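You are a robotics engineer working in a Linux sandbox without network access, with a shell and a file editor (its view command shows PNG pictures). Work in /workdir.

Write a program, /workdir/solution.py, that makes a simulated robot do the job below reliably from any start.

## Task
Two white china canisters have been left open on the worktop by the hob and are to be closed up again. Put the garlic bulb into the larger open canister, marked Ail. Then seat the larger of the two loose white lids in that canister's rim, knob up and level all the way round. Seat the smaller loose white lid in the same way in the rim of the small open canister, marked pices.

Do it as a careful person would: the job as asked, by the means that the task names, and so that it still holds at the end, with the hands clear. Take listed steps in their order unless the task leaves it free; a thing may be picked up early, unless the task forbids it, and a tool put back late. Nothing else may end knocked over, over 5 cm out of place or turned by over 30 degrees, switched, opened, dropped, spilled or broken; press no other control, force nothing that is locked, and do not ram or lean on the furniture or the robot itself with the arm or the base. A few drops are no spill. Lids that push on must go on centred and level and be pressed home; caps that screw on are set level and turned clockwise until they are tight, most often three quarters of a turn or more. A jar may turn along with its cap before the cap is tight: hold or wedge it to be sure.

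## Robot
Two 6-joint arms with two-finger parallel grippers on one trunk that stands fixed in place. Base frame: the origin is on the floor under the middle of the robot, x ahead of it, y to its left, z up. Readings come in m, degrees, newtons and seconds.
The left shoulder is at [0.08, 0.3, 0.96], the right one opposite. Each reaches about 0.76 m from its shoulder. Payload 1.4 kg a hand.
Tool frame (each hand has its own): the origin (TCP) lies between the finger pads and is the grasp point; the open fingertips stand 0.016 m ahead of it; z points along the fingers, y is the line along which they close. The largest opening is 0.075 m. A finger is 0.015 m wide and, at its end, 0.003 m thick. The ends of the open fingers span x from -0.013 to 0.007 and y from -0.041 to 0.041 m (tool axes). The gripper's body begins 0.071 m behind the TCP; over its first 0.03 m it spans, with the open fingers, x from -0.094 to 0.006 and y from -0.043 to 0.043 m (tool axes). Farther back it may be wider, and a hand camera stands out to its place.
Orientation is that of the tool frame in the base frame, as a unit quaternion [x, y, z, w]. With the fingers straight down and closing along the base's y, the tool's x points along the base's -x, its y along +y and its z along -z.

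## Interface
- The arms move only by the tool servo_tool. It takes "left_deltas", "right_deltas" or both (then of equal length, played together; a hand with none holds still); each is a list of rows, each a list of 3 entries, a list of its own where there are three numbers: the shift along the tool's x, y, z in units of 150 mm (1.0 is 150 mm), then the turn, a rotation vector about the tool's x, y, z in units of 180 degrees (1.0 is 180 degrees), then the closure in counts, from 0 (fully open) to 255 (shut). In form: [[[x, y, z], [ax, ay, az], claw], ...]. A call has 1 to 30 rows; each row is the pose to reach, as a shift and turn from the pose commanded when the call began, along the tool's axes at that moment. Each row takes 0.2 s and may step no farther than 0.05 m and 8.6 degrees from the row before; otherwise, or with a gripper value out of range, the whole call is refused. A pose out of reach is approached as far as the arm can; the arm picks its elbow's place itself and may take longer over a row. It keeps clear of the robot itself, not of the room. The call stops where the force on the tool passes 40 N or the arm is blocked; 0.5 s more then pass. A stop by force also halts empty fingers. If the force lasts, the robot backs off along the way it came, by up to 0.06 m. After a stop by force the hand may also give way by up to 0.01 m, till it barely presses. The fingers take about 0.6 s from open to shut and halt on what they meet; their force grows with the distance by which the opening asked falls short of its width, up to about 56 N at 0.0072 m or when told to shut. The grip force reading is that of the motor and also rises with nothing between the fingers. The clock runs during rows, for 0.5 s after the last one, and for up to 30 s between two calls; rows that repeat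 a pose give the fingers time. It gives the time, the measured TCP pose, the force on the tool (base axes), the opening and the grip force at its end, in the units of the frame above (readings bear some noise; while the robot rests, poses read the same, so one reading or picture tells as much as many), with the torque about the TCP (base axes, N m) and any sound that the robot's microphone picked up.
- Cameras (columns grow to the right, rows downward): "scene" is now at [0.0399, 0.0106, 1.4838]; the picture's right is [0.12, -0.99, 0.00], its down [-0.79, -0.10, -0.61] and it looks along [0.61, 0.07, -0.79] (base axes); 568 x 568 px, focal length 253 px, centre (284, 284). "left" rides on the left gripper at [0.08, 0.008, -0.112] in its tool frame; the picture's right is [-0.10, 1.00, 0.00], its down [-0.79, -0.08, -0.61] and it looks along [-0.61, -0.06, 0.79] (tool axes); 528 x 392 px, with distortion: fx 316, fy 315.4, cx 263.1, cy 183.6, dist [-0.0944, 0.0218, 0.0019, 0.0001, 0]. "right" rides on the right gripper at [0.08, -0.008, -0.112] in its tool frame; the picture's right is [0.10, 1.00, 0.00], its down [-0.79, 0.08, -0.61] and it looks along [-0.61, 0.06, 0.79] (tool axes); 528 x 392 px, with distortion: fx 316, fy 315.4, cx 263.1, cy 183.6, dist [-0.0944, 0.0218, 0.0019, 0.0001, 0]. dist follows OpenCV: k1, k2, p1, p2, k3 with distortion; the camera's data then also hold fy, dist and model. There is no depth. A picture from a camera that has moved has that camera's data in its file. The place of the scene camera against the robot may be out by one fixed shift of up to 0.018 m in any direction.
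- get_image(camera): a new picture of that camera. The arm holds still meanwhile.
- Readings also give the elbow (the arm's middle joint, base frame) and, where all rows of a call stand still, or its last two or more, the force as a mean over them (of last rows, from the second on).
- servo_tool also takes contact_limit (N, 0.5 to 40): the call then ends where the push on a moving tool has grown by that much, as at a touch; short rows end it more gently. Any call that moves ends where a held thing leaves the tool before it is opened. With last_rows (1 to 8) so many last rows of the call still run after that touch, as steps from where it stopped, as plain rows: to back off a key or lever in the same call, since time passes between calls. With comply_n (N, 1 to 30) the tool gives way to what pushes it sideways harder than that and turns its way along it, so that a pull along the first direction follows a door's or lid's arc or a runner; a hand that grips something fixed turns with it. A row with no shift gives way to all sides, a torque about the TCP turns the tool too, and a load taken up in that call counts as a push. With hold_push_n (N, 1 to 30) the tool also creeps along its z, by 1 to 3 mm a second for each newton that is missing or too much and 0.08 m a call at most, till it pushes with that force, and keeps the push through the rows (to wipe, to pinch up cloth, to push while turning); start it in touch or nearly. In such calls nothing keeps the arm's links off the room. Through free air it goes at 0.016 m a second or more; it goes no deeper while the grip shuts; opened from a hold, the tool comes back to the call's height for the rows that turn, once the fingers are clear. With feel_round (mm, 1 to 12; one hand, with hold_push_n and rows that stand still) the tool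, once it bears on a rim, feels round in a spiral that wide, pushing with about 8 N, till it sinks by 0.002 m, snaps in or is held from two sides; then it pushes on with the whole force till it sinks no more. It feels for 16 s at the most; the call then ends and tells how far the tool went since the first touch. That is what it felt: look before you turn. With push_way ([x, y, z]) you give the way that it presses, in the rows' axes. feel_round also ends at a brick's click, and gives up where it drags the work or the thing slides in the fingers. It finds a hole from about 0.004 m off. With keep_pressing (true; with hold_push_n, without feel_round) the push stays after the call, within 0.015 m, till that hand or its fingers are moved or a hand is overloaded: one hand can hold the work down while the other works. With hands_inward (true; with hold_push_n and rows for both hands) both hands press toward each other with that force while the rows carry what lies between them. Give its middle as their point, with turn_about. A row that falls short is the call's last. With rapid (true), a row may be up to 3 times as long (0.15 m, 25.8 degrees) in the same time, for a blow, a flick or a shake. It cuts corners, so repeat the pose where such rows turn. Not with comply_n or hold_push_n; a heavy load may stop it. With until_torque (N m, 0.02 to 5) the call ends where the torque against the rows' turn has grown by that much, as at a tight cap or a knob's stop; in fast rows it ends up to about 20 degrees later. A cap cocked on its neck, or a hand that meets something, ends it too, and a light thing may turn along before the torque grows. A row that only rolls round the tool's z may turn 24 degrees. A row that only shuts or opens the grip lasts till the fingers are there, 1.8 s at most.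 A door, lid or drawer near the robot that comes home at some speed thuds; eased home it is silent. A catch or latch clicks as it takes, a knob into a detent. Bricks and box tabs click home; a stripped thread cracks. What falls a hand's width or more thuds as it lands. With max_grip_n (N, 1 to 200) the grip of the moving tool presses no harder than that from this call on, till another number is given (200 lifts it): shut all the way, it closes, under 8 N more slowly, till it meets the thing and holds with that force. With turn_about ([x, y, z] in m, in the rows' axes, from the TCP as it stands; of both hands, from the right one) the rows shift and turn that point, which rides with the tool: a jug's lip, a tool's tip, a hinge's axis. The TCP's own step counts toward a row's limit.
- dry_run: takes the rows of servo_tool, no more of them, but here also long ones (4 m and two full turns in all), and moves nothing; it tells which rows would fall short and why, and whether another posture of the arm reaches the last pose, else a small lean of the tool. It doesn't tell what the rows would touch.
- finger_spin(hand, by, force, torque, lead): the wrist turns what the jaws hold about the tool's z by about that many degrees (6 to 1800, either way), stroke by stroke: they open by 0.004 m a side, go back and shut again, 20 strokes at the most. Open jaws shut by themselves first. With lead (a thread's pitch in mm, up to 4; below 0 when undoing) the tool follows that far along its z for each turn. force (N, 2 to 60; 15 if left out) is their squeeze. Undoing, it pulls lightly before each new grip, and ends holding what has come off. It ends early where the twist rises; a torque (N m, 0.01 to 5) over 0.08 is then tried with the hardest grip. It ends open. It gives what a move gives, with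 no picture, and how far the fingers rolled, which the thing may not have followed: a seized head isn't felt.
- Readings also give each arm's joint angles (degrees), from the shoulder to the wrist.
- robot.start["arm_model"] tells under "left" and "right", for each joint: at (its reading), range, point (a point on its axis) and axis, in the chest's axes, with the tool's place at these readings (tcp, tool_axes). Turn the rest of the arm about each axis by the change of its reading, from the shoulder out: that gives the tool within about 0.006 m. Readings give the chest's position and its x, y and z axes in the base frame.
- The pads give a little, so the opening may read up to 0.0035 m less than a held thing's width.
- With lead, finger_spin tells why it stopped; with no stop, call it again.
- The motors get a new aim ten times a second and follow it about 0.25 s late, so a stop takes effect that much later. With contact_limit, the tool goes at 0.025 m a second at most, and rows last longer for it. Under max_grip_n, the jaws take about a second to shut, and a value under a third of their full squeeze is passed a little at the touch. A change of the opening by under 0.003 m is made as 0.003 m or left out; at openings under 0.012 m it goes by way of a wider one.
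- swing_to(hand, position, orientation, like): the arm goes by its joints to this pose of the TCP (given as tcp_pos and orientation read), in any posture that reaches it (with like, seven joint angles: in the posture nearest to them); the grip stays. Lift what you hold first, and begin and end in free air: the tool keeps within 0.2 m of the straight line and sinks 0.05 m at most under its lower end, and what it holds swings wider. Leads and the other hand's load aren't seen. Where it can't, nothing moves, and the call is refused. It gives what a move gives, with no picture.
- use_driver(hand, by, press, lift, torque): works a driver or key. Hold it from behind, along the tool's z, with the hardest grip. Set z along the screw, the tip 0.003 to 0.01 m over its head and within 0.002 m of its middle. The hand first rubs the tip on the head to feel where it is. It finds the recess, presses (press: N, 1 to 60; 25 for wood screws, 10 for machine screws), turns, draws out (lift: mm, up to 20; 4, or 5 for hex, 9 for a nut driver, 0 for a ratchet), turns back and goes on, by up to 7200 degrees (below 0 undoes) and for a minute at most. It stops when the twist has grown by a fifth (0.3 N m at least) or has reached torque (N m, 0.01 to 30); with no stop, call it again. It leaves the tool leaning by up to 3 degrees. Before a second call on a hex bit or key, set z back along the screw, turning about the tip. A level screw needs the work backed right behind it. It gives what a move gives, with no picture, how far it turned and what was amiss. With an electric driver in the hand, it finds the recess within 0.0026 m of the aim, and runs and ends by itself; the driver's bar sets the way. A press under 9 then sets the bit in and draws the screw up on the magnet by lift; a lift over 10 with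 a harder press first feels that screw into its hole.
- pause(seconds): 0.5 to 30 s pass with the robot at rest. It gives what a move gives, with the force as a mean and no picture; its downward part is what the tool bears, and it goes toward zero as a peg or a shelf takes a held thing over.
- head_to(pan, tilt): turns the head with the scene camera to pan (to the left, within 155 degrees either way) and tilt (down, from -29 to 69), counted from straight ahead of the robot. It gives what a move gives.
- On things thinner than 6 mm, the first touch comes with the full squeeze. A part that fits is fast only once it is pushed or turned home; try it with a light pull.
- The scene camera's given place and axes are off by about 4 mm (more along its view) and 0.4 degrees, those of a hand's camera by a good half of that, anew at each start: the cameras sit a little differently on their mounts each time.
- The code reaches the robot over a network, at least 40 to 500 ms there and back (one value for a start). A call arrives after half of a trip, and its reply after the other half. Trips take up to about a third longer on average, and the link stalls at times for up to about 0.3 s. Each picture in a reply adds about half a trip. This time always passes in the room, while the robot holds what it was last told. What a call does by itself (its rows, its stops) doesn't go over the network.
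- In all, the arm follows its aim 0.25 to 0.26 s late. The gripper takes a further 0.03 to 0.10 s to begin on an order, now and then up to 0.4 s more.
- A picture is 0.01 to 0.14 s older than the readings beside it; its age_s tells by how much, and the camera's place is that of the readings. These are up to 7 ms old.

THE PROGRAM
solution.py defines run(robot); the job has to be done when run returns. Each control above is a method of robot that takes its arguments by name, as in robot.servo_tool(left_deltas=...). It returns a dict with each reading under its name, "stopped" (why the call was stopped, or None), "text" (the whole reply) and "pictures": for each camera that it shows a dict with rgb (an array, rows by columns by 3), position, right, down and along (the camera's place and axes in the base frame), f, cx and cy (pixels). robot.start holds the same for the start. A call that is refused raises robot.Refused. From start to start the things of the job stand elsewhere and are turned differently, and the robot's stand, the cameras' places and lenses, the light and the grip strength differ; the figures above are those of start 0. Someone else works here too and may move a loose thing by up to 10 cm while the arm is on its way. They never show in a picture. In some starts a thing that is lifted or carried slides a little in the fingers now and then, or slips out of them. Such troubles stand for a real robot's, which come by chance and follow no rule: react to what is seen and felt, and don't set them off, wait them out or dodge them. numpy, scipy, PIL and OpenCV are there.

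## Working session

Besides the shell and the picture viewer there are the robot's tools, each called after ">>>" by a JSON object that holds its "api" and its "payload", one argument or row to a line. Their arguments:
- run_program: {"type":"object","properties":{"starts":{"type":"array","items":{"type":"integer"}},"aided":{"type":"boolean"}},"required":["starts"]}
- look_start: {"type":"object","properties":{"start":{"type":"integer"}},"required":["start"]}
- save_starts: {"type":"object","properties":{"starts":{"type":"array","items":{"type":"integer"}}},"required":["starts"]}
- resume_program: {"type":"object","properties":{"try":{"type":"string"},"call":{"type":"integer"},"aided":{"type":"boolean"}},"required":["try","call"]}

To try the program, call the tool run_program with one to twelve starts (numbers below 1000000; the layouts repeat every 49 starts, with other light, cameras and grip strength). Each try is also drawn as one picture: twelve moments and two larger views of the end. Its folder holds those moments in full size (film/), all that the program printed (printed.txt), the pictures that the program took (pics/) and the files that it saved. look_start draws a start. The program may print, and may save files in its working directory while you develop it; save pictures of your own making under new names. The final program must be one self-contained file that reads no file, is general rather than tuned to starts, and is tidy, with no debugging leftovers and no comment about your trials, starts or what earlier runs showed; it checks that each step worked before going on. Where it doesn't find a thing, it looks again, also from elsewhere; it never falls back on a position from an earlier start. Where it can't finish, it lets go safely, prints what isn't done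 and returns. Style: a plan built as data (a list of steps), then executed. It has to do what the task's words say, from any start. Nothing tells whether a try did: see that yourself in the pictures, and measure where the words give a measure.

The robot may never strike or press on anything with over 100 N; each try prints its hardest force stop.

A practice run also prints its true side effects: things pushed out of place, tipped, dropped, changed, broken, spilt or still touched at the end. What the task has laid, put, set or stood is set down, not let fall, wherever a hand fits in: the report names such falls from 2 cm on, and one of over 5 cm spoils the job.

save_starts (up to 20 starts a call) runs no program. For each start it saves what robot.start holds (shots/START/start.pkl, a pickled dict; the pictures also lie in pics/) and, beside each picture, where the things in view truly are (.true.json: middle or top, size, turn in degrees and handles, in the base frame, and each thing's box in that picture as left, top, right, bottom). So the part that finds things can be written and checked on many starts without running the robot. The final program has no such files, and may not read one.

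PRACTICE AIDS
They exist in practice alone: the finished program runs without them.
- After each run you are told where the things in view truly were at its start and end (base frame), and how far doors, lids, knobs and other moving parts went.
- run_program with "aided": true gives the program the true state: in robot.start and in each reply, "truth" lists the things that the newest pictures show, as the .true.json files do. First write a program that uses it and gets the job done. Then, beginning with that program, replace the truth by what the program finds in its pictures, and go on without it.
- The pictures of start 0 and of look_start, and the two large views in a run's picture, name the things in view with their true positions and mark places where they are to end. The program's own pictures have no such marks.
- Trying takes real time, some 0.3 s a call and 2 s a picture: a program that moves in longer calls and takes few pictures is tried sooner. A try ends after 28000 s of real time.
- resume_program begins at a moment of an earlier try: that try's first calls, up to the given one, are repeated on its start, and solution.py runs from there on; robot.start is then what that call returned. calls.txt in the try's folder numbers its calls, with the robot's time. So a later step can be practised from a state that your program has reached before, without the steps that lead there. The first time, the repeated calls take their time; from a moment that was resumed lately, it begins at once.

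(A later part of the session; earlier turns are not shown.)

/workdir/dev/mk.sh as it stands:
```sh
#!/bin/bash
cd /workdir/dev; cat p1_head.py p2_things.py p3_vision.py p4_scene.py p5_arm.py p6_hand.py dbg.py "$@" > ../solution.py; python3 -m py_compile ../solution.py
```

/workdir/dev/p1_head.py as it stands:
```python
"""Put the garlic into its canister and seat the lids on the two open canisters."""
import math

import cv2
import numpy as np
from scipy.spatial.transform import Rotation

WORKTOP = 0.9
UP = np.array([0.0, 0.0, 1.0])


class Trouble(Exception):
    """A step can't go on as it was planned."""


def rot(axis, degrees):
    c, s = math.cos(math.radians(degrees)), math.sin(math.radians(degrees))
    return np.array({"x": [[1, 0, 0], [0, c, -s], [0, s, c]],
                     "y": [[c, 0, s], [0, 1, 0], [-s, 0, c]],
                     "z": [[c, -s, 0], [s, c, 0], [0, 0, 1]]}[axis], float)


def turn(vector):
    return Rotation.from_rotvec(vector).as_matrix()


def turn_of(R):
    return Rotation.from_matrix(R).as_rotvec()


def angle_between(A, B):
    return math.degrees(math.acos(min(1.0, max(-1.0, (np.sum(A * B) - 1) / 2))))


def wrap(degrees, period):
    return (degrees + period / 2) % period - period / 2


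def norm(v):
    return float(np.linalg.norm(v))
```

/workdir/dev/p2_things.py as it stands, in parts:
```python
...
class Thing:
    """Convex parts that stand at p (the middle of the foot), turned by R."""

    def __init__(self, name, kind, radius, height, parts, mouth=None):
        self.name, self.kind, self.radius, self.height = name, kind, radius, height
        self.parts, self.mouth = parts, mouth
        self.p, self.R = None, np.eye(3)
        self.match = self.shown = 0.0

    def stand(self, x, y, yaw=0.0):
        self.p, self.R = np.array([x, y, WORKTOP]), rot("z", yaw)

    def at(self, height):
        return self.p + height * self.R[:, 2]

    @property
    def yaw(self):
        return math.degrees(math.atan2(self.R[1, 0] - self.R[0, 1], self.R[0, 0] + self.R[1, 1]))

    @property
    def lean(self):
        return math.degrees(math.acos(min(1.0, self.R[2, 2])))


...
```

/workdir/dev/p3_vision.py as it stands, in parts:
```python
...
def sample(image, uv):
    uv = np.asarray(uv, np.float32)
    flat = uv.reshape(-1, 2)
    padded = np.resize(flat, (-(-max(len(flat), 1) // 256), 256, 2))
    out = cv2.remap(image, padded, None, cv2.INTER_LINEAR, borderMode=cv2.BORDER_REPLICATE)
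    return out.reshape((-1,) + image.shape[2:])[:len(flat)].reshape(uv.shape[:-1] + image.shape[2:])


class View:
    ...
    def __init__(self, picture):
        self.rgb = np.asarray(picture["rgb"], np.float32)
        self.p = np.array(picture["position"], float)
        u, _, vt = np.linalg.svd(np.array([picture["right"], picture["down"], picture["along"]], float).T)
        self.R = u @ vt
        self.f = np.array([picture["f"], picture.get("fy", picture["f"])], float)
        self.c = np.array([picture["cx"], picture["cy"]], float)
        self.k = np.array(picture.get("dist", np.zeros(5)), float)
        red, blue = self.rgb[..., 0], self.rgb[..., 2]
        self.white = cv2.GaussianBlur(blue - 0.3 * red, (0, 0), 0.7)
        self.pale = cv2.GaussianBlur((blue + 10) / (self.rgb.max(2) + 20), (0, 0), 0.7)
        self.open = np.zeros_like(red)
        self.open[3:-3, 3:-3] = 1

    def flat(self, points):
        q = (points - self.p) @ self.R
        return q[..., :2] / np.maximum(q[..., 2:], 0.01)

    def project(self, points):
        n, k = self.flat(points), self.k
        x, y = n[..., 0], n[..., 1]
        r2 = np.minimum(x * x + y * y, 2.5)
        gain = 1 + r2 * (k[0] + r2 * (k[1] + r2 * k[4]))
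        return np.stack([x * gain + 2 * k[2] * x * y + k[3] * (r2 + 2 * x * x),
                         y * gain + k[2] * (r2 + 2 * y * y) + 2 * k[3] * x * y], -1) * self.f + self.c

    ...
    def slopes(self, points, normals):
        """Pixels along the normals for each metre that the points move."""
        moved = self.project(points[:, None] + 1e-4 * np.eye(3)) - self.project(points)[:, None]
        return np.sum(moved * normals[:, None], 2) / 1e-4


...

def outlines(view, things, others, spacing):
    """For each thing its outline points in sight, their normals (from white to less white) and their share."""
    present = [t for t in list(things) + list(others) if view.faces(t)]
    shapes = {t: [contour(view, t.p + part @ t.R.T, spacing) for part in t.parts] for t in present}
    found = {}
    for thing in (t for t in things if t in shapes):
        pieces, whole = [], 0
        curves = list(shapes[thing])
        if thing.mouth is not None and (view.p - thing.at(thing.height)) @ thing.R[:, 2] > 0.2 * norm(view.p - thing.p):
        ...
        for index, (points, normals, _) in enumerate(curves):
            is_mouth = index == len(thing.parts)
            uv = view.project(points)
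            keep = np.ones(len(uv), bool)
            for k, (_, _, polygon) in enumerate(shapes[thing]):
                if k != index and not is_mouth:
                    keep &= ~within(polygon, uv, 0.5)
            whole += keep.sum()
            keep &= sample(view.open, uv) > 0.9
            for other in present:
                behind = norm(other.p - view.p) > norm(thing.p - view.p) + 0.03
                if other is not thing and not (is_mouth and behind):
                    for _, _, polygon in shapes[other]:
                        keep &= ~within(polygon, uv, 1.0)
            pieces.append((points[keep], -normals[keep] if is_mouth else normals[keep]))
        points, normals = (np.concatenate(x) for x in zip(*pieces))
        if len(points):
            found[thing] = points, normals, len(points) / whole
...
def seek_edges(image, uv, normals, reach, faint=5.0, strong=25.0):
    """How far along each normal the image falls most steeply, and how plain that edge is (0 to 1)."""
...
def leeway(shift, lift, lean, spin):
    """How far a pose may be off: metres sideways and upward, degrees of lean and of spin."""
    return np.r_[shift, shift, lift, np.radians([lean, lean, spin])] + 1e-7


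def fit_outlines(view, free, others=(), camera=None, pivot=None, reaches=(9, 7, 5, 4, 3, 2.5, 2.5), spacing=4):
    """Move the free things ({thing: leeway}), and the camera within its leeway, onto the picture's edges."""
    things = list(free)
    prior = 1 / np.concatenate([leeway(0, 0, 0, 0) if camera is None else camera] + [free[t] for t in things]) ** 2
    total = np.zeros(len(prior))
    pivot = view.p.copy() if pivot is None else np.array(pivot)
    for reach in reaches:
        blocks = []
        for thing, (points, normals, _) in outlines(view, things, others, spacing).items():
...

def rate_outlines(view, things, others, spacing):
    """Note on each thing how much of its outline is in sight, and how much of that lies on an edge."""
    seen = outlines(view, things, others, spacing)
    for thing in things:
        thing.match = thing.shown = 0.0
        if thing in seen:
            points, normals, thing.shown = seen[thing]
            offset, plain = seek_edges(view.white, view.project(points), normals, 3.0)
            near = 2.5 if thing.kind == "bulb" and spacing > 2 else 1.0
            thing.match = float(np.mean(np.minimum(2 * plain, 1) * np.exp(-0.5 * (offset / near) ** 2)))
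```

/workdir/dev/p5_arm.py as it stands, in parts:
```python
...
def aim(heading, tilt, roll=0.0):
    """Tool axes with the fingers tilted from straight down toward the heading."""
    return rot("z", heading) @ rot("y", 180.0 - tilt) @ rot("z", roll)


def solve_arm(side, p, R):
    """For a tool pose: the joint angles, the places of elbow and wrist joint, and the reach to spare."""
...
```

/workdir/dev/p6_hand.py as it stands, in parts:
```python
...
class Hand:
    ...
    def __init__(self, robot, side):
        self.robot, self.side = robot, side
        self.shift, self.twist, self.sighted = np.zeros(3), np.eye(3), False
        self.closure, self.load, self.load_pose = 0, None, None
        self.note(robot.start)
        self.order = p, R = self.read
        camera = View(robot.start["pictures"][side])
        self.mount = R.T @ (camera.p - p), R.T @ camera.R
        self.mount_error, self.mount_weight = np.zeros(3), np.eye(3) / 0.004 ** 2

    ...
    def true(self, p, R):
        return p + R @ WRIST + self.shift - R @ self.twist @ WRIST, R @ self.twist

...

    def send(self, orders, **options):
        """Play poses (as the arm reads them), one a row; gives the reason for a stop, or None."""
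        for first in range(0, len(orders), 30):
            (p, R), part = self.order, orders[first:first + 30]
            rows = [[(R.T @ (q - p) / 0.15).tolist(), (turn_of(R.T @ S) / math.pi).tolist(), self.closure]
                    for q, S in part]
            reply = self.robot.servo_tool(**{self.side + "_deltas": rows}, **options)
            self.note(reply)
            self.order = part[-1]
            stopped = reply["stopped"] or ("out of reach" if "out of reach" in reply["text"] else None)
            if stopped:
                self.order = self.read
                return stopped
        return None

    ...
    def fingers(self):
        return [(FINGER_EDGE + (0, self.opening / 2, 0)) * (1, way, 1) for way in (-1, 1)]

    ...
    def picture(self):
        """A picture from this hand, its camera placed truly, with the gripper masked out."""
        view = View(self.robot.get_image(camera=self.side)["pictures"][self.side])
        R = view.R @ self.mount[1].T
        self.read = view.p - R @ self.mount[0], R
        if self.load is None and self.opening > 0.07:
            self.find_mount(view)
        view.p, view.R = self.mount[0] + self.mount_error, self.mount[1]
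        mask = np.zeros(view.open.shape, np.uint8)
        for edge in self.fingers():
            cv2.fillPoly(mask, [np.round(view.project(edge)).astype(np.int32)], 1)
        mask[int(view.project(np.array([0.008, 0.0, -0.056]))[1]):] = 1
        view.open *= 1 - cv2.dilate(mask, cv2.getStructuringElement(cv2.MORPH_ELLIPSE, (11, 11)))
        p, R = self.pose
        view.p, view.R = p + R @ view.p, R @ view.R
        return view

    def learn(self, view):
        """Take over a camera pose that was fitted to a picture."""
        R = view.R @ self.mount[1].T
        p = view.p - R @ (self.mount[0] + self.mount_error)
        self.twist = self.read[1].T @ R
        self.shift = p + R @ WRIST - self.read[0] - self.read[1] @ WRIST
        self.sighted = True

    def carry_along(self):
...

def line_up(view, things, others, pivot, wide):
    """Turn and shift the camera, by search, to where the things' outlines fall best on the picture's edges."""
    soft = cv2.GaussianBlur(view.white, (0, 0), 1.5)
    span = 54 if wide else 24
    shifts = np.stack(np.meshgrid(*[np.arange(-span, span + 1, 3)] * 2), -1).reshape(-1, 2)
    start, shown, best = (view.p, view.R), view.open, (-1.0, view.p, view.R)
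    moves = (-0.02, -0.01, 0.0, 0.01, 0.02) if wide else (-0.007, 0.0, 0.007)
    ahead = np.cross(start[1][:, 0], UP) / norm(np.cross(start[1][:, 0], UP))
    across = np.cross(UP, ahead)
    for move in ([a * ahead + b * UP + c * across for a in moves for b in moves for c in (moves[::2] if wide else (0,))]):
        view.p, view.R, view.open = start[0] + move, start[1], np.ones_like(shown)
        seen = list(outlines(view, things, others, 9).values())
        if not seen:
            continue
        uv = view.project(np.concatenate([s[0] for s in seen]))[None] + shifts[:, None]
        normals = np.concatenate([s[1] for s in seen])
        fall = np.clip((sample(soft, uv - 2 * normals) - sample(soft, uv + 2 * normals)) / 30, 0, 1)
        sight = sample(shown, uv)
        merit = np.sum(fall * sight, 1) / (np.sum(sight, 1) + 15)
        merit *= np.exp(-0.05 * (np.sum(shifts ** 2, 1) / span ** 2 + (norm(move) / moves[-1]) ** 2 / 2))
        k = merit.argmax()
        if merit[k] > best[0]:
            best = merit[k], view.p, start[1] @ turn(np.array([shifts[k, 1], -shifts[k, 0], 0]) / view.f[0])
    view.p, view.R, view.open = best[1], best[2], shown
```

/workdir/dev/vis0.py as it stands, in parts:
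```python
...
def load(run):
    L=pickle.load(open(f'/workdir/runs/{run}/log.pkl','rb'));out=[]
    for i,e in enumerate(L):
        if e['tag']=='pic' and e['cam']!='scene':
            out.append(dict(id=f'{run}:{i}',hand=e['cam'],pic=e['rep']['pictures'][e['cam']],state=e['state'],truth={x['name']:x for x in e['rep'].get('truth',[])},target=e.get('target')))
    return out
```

View /tmp/m.png

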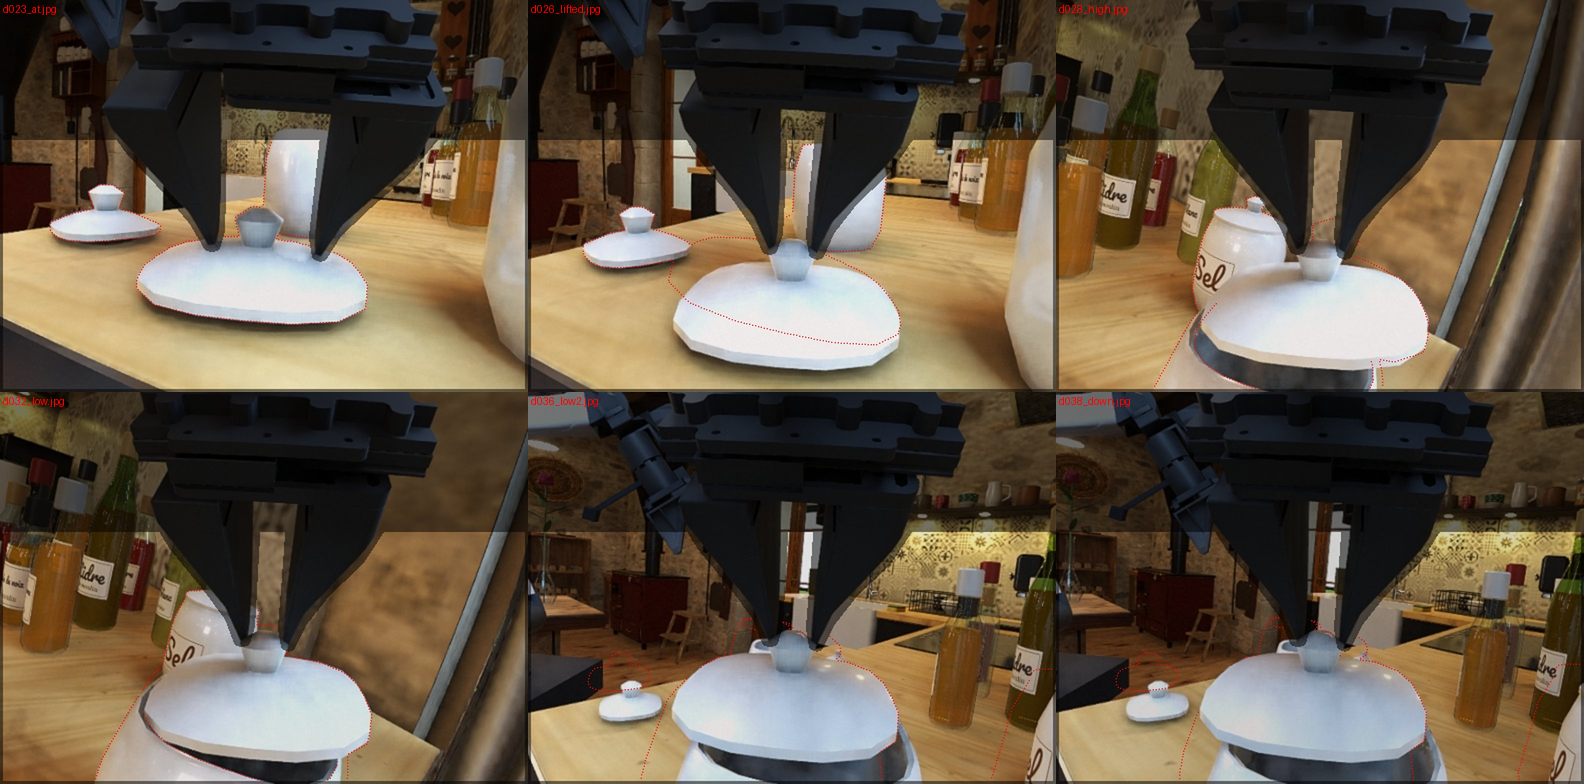

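```bash
cd /workdir; cat > /tmp/lay.py <<'E'
import json,numpy as np,glob,pickle
N={'garlic canister':'C','spice canister':'c','garlic canister lid':'L','spice canister lid':'l','garlic bulb':'g','salt canister':'S'}
A={}
for s in range(49):
    d={}
    for f in glob.glob(f'shots/{s}/pics/000_*.true.json'):
        j=json.load(open(f)); j=j if isinstance(j,list) else j.get('things',j)
        for x in j: d[x['name']]=x
    A[s]=d
    o=''
    for n,k in N.items():
        if n not in d: o+=f'{k} -- ';continue
        p=np.array(d[n]['centre'][:2]);r=[np.linalg.norm(p-(0.06,y)) for y in (0.3,-0.3)]
        o+=f'{k}({p[0]*100:.0f},{p[1]*100:.0f})'+(f'{r[0]*100:.0f}/{r[1]*100:.0f} ' if k!='S' else '')
    print(s,o)
pickle.dump(A,open('/tmp/truths.pkl','wb'))
E
python3 /tmp/lay.py
```

```text
0 C(58,-14)68/54 c(65,12)61/72 L(44,0)49/49 l(34,15)32/53 g(58,24)53/75 S(78,-14)
1 C(70,-0)70/70 c(56,22)50/72 L(55,-7)62/54 l(33,11)33/50 g(68,37)62/91 S -- 
2 C(52,-10)61/51 c(52,14)49/63 L(43,2)46/49 l(35,12)34/51 g(63,29)57/82 S(75,-7)
3 C(63,-2)65/63 c(62,24)56/77 L(52,13)49/62 l(48,32)42/75 g(57,38)52/85 S -- 
4 C(65,-10)71/62 c(64,8)62/69 L(50,0)53/53 l(47,27)41/70 g(65,27)59/81 S -- 
5 C(78,-25)91/72 c(68,0)69/69 L(57,-5)62/57 l(51,13)48/62 g(68,15)63/76 S -- 
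6 C(66,-19)78/61 c(68,7)67/72 L(60,-2)63/61 l(47,1)51/52 g(64,27)58/81 S -- 
7 C(65,-12)73/62 c(71,8)68/75 L(50,-4)56/52 l(39,9)39/51 g(49,17)45/63 S(79,-20)
8 C(66,-19)77/61 c(74,2)73/75 L(55,-9)62/53 l(61,8)60/67 g(77,20)71/87 S -- 
9 C(63,-21)77/58 c(64,6)63/68 L(57,-5)62/57 l(37,12)35/52 g(50,14)47/63 S(76,-16)
10 C(66,-10)72/63 c(61,9)59/67 L(52,-5)58/52 l(45,2)48/51 g(68,21)62/80 S(82,-17)
11 C(70,5)68/73 c(62,22)57/76 L(49,8)49/58 l(51,27)45/73 g(60,33)54/83 S -- 
12 C(56,-0)59/59 c(56,24)51/74 L(44,9)43/55 l(35,16)32/55 g(51,34)45/79 S -- 
13 C(64,-15)74/60 c(63,11)60/70 L(51,-4)56/52 l(50,16)46/63 g(64,31)58/84 S(81,-18)
14 C(58,-12)67/55 c(68,7)66/72 L(46,3)49/52 l(54,15)50/65 g(68,23)62/81 S -- 
15 C(50,-15)63/47 c(65,-2)67/65 L(54,1)56/57 l(41,14)38/56 g(67,9)65/72 S(58,-32)
16 C(64,-19)76/59 c(60,5)60/64 L(50,-6)57/50 l(52,14)49/64 g(48,23)43/68 S -- 
17 C(68,-14)76/64 c(67,9)65/73 L(50,-8)58/50 l(54,12)51/64 g(59,24)53/76 S -- 
18 C(57,-3)61/58 c(60,15)56/70 L(44,5)46/52 l(38,14)36/55 g(49,23)44/68 S(75,-7)
19 C(75,-13)82/71 c(68,-1)69/69 L(51,-10)60/49 l(56,4)56/60 g(73,19)68/83 S -- 
20 C(70,2)69/71 c(61,16)57/71 L(48,-0)52/51 l(44,11)43/56 g(69,32)63/88 S -- 
21 C(68,-1)69/68 c(60,10)58/67 L(49,2)51/53 l(46,17)42/62 g(72,26)66/86 S -- 
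22 C(59,-17)71/54 c(60,15)56/70 L(46,-1)51/49 l(36,11)36/51 g(66,40)61/92 S -- 
23 C(67,-10)73/64 c(66,16)62/76 L(59,3)59/62 l(44,10)42/55 g(65,33)59/86 S -- 
24 C(72,-8)76/70 c(74,10)71/78 L(50,3)51/55 l(56,17)51/68 g(71,29)65/88 S -- 
25 C(64,-5)68/63 c(68,18)63/79 L(48,3)50/53 l(42,20)38/62 g(51,30)45/75 S(80,-12)
26 C(53,-12)63/50 c(62,5)61/66 L(45,-1)50/48 l(39,19)35/59 g(54,32)48/78 S(77,-9)
27 C(60,-16)72/56 c(73,-3)75/73 L(52,10)50/62 l(54,21)49/70 g(76,11)72/81 S(67,-30)
28 C(65,-15)74/61 c(70,7)68/73 L(55,9)53/62 l(43,17)39/60 g(66,38)61/91 S -- 
29 C(65,-15)74/61 c(67,12)64/74 L(47,-5)54/48 l(48,14)45/61 g(57,26)52/76 S -- 
30 C(62,-15)72/58 c(58,10)56/66 L(53,-4)58/54 l(47,5)48/53 g(55,27)49/75 S -- 
31 C(72,-14)80/68 c(69,14)65/77 L(50,-4)56/51 l(53,19)48/68 g(71,40)65/95 S -- 
32 C(63,-18)75/59 c(68,-0)69/69 L(54,-6)60/53 l(38,11)37/52 g(73,18)68/83 S(82,-17)
33 C(54,-15)66/50 c(65,2)65/67 L(52,0)55/55 l(38,11)37/52 g(58,12)55/67 S(58,-32)
34 C(60,-19)73/55 c(62,-1)64/64 L(48,-0)51/51 l(39,16)36/56 g(76,6)74/78 S(63,-35)
35 C(60,-6)64/59 c(65,18)61/76 L(50,9)49/59 l(42,22)37/64 g(61,34)55/85 S(75,-10)
36 C(66,-18)76/61 c(68,12)64/75 L(57,-4)61/57 l(43,2)46/49 g(73,29)67/89 S -- 
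37 C(57,-14)67/54 c(55,9)53/62 L(46,-3)52/48 l(40,12)38/54 g(67,29)61/85 S(78,-14)
38 C(56,-8)63/54 c(59,16)54/70 L(44,2)48/50 l(37,9)38/50 g(49,29)43/73 S(75,-10)
39 C(74,-4)77/73 c(70,11)67/76 L(52,-5)58/52 l(56,12)53/66 g(74,22)68/86 S -- 
40 C(49,-29)73/43 c(62,-13)71/59 L(48,-4)54/49 l(60,16)56/71 g(71,14)67/79 S(63,-35)
41 C(62,-9)68/60 c(63,19)58/76 L(46,11)44/57 l(42,21)37/62 g(59,31)53/81 S -- 
42 C(73,-6)76/71 c(63,10)60/69 L(44,3)46/50 l(53,16)49/65 g(60,32)54/82 S -- 
43 C(59,-15)70/55 c(68,11)65/74 L(49,3)51/54 l(42,13)40/56 g(50,22)45/68 S(77,-15)
44 C(69,-14)77/65 c(69,17)64/78 L(51,7)51/58 l(33,13)32/51 g(58,25)53/76 S -- 
45 C(54,-14)65/50 c(64,14)60/72 L(47,-2)52/49 l(43,10)42/54 g(54,32)48/78 S(75,-17)
46 C(58,-19)71/53 c(71,-2)73/71 L(54,-1)57/56 l(67,22)62/80 g(79,8)76/82 S(73,-33)
47 C(59,-11)67/56 c(65,14)61/74 L(46,-2)51/48 l(32,11)32/49 g(53,31)47/77 S(76,-16)
48 C(67,-8)72/65 c(63,9)61/69 L(49,-3)54/51 l(44,10)43/55 g(57,25)51/75 S(82,-17)
```

```bash
cd /workdir; grep -n -A28 "fing" dev/explib.py | head -70; cat > /tmp/b.py <<'E'
import pickle,numpy as np,collections
A=pickle.load(open('/tmp/truths.pkl','rb'))
print(collections.Counter(n for d in A.values() for n in d))
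for tgt,rad in (('garlic bulb',.028),('garlic canister',.055),('spice canister',.038),('garlic canister lid',.048),('spice canister lid',.033)):
    out=[]
    for s,d in A.items():
        p=np.array(d[tgt]['centre'][:2])
        foot=min([np.array((.06,y)) for y in(.3,-.3)],key=lambda f:np.linalg.norm(p-f));u=(p-foot)/np.linalg.norm(p-foot);v=np.array([-u[1],u[0]])
        for n,x in d.items():
            if n in ('garlic bulb','garlic canister','spice canister','garlic canister lid','spice canister lid','salt canister lid') or x['centre'][2]<0.9: continue
            q=np.array(x['centre'][:2])-p
            out.append((round(float(np.linalg.norm(q)),3),s,n[-12:],round(float(q@u),3),round(float(q@v),3)))
    out.sort();print(tgt,out[:8])
print({k:v for k,v in A[2]['bottle of apple juice'].items()})
E
python3 /tmp/b.py
```

```text
3:def fing(op):
4-    S=[]
5-    for sy in (-1,1):
6-        S+=[(0,sy*(op/2+.002),0.010,0.007),(-0.008,sy*(op/2+.004),-0.01,0.014),(-0.015,sy*(op/2+.005),-0.035,0.02),(-0.02,sy*0.03,-0.07,0.028),(-0.07,sy*0.03,-0.075,0.028)]
7-    S+=[(-0.044,0,-0.11,0.045),(-0.044,0,-0.16,0.045),(0.08,0,-0.114,0.018),(0.04,0,-0.125,0.015)]
8-    return np.array(S)
9-def clear(h,p,R,obs,op=0.075):
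10:    S=fing(op);c=p+S[:,:3]@R.T;r=S[:,3]
11-    d=(c[:,2]-r-0.9).min()
12-    for x,y,rad,top in obs:
13-        dx=np.maximum(np.hypot(c[:,0]-x,c[:,1]-y)-rad,0);dz=np.maximum(c[:,2]-top,0)
14-        d=min(d,(np.hypot(dx,dz)-r).min())
15-    return d
16-class Rig:
17-    def __init__(s,robot):
18-        s.r=robot; s.last=robot.start; s.claw={'left':0,'right':0}
19-        s.note('start',robot.start); s.cmd={h:s.pose(h) for h in SIDE}; s.obs=[]
20-    def note(s,tag,rep,**k):
21-        LOG.append(dict(tag=tag,rep=rep,**k))
22-        if 'left_tcp_pos' in rep: s.last=rep
23-    def pose(s,h):
24-        return np.array(s.last[h+'_tcp_pos']),Rotation.from_quat(s.last[h+'_orientation']).as_matrix()
25-    def send(s,h,P,claw=None,tag='go',**kw):
26-        if claw is not None: s.claw[h]=claw
27-        while P:
28-            p0,R0=s.cmd[h];Q,P=P[:30],P[30:]
29-            rows=[[list(R0.T@(a-p0)/0.15),list(Rotation.from_matrix(R0.T@b).as_rotvec(degrees=True)/180),s.claw[h]] for a,b in Q]
30-            rep=s.r.servo_tool(**{h+'_deltas':rows},**kw)
31-            s.cmd[h]=p,R=Q[-1]
32-            s.note(tag,rep,hand=h,goal=(p,R))
33-            p1,R1=s.pose(h)
34-            short='out of reach' in rep['text']
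35-            print(tag,h,'t %.1f n %d'%(rep['time'],len(Q)),'err mm',np.round((p1-p)*1000,1),'deg',np.round(Rotation.from_matrix(R1@R.T).as_rotvec(degrees=True),1),'F',rep[h+'_force'],'open',rep[h+'_opening'],rep[h+'_grip_force'],rep['stopped'],'SHORT' if short else '', 'spare %.3f'%solve_arm(h,p,R)[2])
36-            if rep['stopped'] or short: s.cmd[h]=s.pose(h); break
37-        return rep
38-    def line(s,h,p,R=None,step=0.03,turn=7):
Counter({'garlic bulb': 49, 'garlic canister': 49, 'garlic canister lid': 49, 'spice canister lid': 49, 'spice canister': 49, 'dishwasher program dial': 49, 'dishwasher power button': 32, 'dishwasher start button': 27, 'salt canister': 23, 'salt canister lid': 18, 'bottle of white wine': 3, 'bottle of apple juice': 2, 'bottle of walnut oil': 1})
garlic bulb [(0.268, 12, ' apple juice', 0.212, -0.163), (0.273, 27, ' apple juice', 0.12, -0.245), (0.284, 12, 'f walnut oil', 0.263, -0.106), (0.359, 32, 'alt canister', 0.147, -0.328), (0.376, 2, 'alt canister', 0.124, -0.354), (0.396, 18, 'alt canister', 0.306, -0.252), (0.399, 9, 'alt canister', 0.345, -0.201), (0.406, 10, 'alt canister', 0.198, -0.354)]
garlic canister [(0.136, 9, 'alt canister', 0.133, 0.027), (0.152, 27, 'alt canister', 0.033, -0.148), (0.157, 40, 'alt canister', 0.142, -0.066), (0.158, 35, 'alt canister', 0.123, -0.1), (0.16, 34, 'alt canister', -0.002, -0.16), (0.161, 7, 'alt canister', 0.111, -0.117), (0.17, 33, 'alt canister', -0.011, -0.169), (0.171, 48, 'alt canister', 0.109, -0.132)]
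spice canister [(0.154, 27, ' apple juice', 0.018, -0.153), (0.177, 12, ' apple juice', 0.176, -0.015), (0.204, 26, 'alt canister', 0.194, -0.062), (0.215, 32, 'alt canister', 0.053, -0.209), (0.22, 12, 'f walnut oil', 0.213, 0.052), (0.221, 40, 'alt canister', -0.051, -0.215), (0.25, 9, 'alt canister', 0.198, -0.153), (0.264, 18, 'alt canister', 0.202, -0.171)]
garlic canister lid [(0.219, 9, 'alt canister', 0.119, -0.183), (0.303, 32, 'alt canister', 0.206, -0.222), (0.314, 45, 'alt canister', 0.15, -0.276), (0.315, 12, ' apple juice', 0.208, 0.237), (0.315, 35, 'alt canister', 0.308, -0.068), (0.325, 15, 'alt canister', 0.203, -0.253), (0.325, 33, 'alt canister', 0.223, -0.237), (0.327, 2, 'alt canister', 0.307, 0.111)]
spice canister lid [(0.39, 12, ' apple juice', 0.334, 0.201), (0.415, 10, 'alt canister', 0.411, 0.058), (0.417, 45, 'alt canister', 0.41, -0.076), (0.421, 38, 'alt canister', 0.418, 0.052), (0.423, 18, 'alt canister', 0.423, -0.026), (0.44, 2, 'alt canister', 0.438, 0.039), (0.445, 12, 'f walnut oil', 0.348, 0.276), (0.448, 43, 'alt canister', 0.437, -0.099)]Traceback (most recent call last):
  File "/tmp/b.py", line 14, in <module>
    print({k:v for k,v in A[2]['bottle of apple juice'].items()})
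                          ~~~~^^^^^^^^^^^^^^^^^^^^^^^^^
KeyError: 'bottle of apple juice'
```

```bash
cd /workdir/dev; python3 - <<'E'
s=open('p2_things.py').read()
s=s.replace("""    def __init__(self, name, kind, radius, height, parts, mouth=None):
        self.name, self.kind, self.radius, self.height = name, kind, radius, height
        self.parts, self.mouth = parts, mouth
        self.p, self.R = None, np.eye(3)
        self.match = self.shown = 0.0
""","""    def __init__(self, name, kind, radius, height, parts, mouth=None):
        self.name, self.kind, self.radius, self.height = name, kind, radius, height
        self.parts, self.mouth = parts, mouth
        self.square = name != "salt canister" and kind != "bulb"
        self.p, self.R, self.yaw_doubt = None, np.eye(3), 5.0
        self.match = self.shown = 0.0
""")
s=s.replace("""    @property
    def yaw(self):""","""    def blocks(self):
        \"\"\"Upright blocks (radius, top) that hold the thing.\"\"\"
        return {"lid": [(self.radius, 0.012), (0.6 * self.radius, 0.019), (0.011, self.height)],
                "bulb": [(self.radius, 0.036), (0.008, self.height)]}.get(self.kind, [(self.radius, self.height)])

    @property
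    def yaw(self):""")
open('p2_things.py','w').write(s)

s=open('p3_vision.py').read()
s=s.replace('''def outlines(view, things, others, spacing):''','''def outlines(view, things, others, spacing, masked=True):''')
s=s.replace('''            keep &= sample(view.open, uv) > 0.9
''','''            if masked:
                keep &= sample(view.open, uv) > 0.9
''')
s=s.replace('''        self.open[3:-3, 3:-3] = 1
''','''        self.open[3:-3, 3:-3] = 1

    def cover(self, polygons, margin):
        """Leave these parts of the picture out of all fits."""
        mask = np.zeros(self.open.shape, np.uint8)
        for polygon in polygons:
            cv2.fillPoly(mask, [np.round(polygon).astype(np.int32)], 1)
        self.open = self.open * (1 - cv2.dilate(mask, cv2.getStructuringElement(cv2.MORPH_ELLIPSE, (2 * margin + 1,) * 2)))
''')
a=s.index('def fit_outlines');b=s.index('def rate_outlines')
s=s[:a]+'''def fit_outlines(view, free, others=(), camera=None, reaches=(9, 7, 5, 4, 3, 2.5, 2.5), spacing=4):
    """Move the free things ({thing: leeway}) and the camera onto the picture's edges; gives the doubts left.

    camera, if it may move, is (leeway, the point that it turns about, its expected place and axes).
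    """
    things = list(free)
    give, pivot, p, R = camera or (leeway(0, 0, 0, 0), view.p, view.p, view.R)
    prior = 1 / np.concatenate([give] + [free[t] for t in things]) ** 2
    total, known = np.zeros(len(prior)), np.diag(prior)
    total[:6] = np.r_[view.p + view.R @ R.T @ (pivot - p) - pivot, turn_of(view.R @ R.T)]
    pivot = pivot + total[:3]
    for reach in reaches:
        blocks = []
        for thing, (points, normals, _) in outlines(view, things, others, spacing).items():
            offset, plain = seek_edges(view.white, view.project(points), normals, reach)
            slope, at = view.slopes(points, normals), 6 + 6 * things.index(thing)
            rows = np.zeros((len(points), len(prior)))
            rows[:, :6] = -np.c_[slope, np.cross(points - pivot, slope)]
            rows[:, at:at + 6] = np.c_[slope, np.cross(points - thing.p, slope)]
            blocks.append((rows, offset, plain * (0.15 if thing.kind == "bulb" else 1.0)))
        if not blocks:
            break
        rows, offset, plain = (np.concatenate(x) for x in zip(*blocks))
        step = np.zeros(len(prior))
        for _ in range(4):
            weight = plain / (1 + ((offset - rows @ step) / (0.3 * reach)) ** 2) / max(1.0, 0.35 * reach) ** 2 / 3
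            known = rows.T @ (rows * weight[:, None]) + np.diag(prior)
            step = np.linalg.solve(known, rows.T @ (weight * offset) - prior * total)
        total += step
        spin = turn(step[3:6])
        view.p, view.R, pivot = pivot + spin @ (view.p - pivot) + step[:3], spin @ view.R, pivot + step[:3]
        for thing, own in zip(things, step[6:].reshape(-1, 6)):
            thing.p, thing.R = thing.p + own[:3], turn(own[3:]) @ thing.R
    rate_outlines(view, things, others, spacing)
    return dict(zip(things, np.sqrt(np.diag(np.linalg.inv(known)))[6:].reshape(-1, 6)))


'''+s[b:]
s=s.rstrip('\n')+'''


def pixel_shifts(across, down):
    return np.stack(np.meshgrid(*[3 * np.arange(-(n // 3), n // 3 + 1) for n in (across, down)]), -1).reshape(-1, 2)


def rate_shifts(view, things, others, shifts):
    """For each shift of the things' outlines in the picture, how well they fall on its edges."""
    seen = list(outlines(view, things, others, 9, masked=False).values())
    if not seen:
        return np.zeros(len(shifts))
    uv = view.project(np.concatenate([s[0] for s in seen]))[None] + shifts[:, None]
    normals = np.concatenate([s[1] for s in seen])
    fall = np.clip((sample(view.soft, uv - 2 * normals) - sample(view.soft, uv + 2 * normals)) / 30, 0, 1)
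    sight = sample(view.open, uv)
    return np.sum(fall * sight, 1) / (np.sum(sight, 1) + 15)


def line_up(view, things, doubt):
    """Turn and shift the camera, by search, to where the things' outlines fall best on the picture's edges."""
    span = int(12 + 27 * doubt)
    shifts, start, best = pixel_shifts(span, span), (view.p, view.R), (-1.0, view.p, view.R)
    across = start[1][:, 0]
    ahead = np.cross(across, UP) / norm(np.cross(across, UP))
    steps = (-1, -0.5, 0, 0.5, 1) if doubt > 1 else (-1, 0, 1)
    for a, b, c in itertools.product(steps, steps, (-1, 0, 1) if doubt > 0.6 else (0,)):
        view.p = start[0] + 0.012 * doubt * (a * ahead + b * UP + c * across)
        merit = rate_shifts(view, things, (), shifts)
        merit *= np.exp(-0.05 * (np.sum(shifts ** 2, 1) / span ** 2 + (a * a + b * b + c * c) / 2))
        k = merit.argmax()
        if merit[k] > best[0]:
            best = merit[k], view.p, start[1] @ turn(np.array([shifts[k, 1], -shifts[k, 0], 0]) / view.f[0])
    view.p, view.R = best[1:]


def seek_thing(view, thing, others, poses, shifts, give):
    """Search for a thing from these poses and shifts in the picture, and fit it from the best of them."""
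    hopes = []
    for thing.p, thing.R in poses:
        merit = rate_shifts(view, [thing], others, shifts)
        depth = (thing.p - view.p) @ view.R[:, 2]
        hopes.append((merit.max(), thing.p + view.R[:, :2] @ (shifts[merit.argmax()] / view.f) * depth, thing.R))
    fits = []
    for _, thing.p, thing.R in sorted(hopes, key=lambda hope: -hope[0])[:4]:
        fit_outlines(view, {thing: give}, others)
        fits.append((thing.match, thing.shown, thing.p, thing.R))
    thing.match, thing.shown, thing.p, thing.R = max(fits, key=lambda fit: fit[0] * min(fit[1], 0.5))


'''
s=s.replace("""        self.pale = cv2""","""        self.soft = cv2.GaussianBlur(self.white, (0, 0), 1.5)
        self.pale = cv2""")
open('p3_vision.py','w').write(s)
s=open('p1_head.py').read().replace("import math","import itertools\nimport math");open('p1_head.py','w').write(s)

s=open('p6_hand.py').read()
s=s[:s.index('def line_up')].rstrip('\n')+'\n\n\n'
a=s.index("        mask = np.zeros(view.open.shape, np.uint8)");b=s.index("        p, R = self.pose\n        view.p, view.R = p + R @ view.p")
s=s[:a]+"""        view.cover([view.project(edge) for edge in self.fingers()], 5)
        view.open[int(view.project(np.array([0.008, 0.0, -0.056]))[1]) - 5:] = 0
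"""+s[b:]
s=s.replace("self.shift, self.twist, self.sighted = np.zeros(3), np.eye(3), False","self.shift, self.twist, self.sighted = np.zeros(3), np.eye(3), None")
s=s.replace("        self.sighted = True\n","        self.sighted = self.read\n")
s=s.replace('''    def send(self''','''    @property
    def doubt(self):
        """How far the pose may be off, as a share of what a long move brings."""
        if self.sighted is None:
            return 1.6
        return min(1.0, 0.15 + norm(self.read[0] - self.sighted[0]) / 0.4 + angle_between(self.read[1], self.sighted[1]) / 90)

    def send(self''')
open('p6_hand.py','w').write(s)
E
cat p6_hand.py | sed -n 1,75p >/dev/null; python3 - <<'E'
import sys;sys.path.insert(0,'/workdir/dev')
exec(''.join(open('/workdir/dev/'+f).read() for f in ('p1_head.py','p2_things.py','p5_arm.py')))
for z in (0.92,0.935,0.945,1.013,1.035,1.06,1.10):
    o=''
    for t in (15,25,35,45,55,65,75,85,95):
        ok=[r for r in np.arange(.2,.8,.002) for q,_,sp in [solve_arm('left',np.array([.06+r,.3,z]),aim(0,t))] if sp>.004 and abs(q[3])<86]
        o+=' %d:%.3f'%(t,max(ok)) if ok else ' %d:-'%t
    print(z,o)
E
```

```text
0.92  15:0.508 25:0.554 35:0.600 45:0.644 55:0.686 65:0.720 75:0.748 85:0.766 95:0.774
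0.935  15:0.502 25:0.548 35:0.594 45:0.638 55:0.680 65:0.718 75:0.746 85:0.766 95:0.774
0.945  15:0.498 25:0.542 35:0.590 45:0.636 55:0.678 65:0.714 75:0.744 85:0.764 95:0.774
1.013  15:0.450 25:0.504 35:0.552 45:0.602 55:0.650 65:0.692 75:0.728 85:0.754 95:0.768
1.035  15:0.424 25:0.488 35:0.538 45:0.590 55:0.638 65:0.682 75:0.720 85:0.748 95:0.766
1.06  15:0.382 25:0.466 35:0.520 45:0.572 55:0.624 65:0.670 75:0.710 85:0.740 95:0.760
1.1  15:- 25:0.412 35:0.484 45:0.540 55:0.596 65:0.646 75:0.690 85:0.724 95:0.748
```

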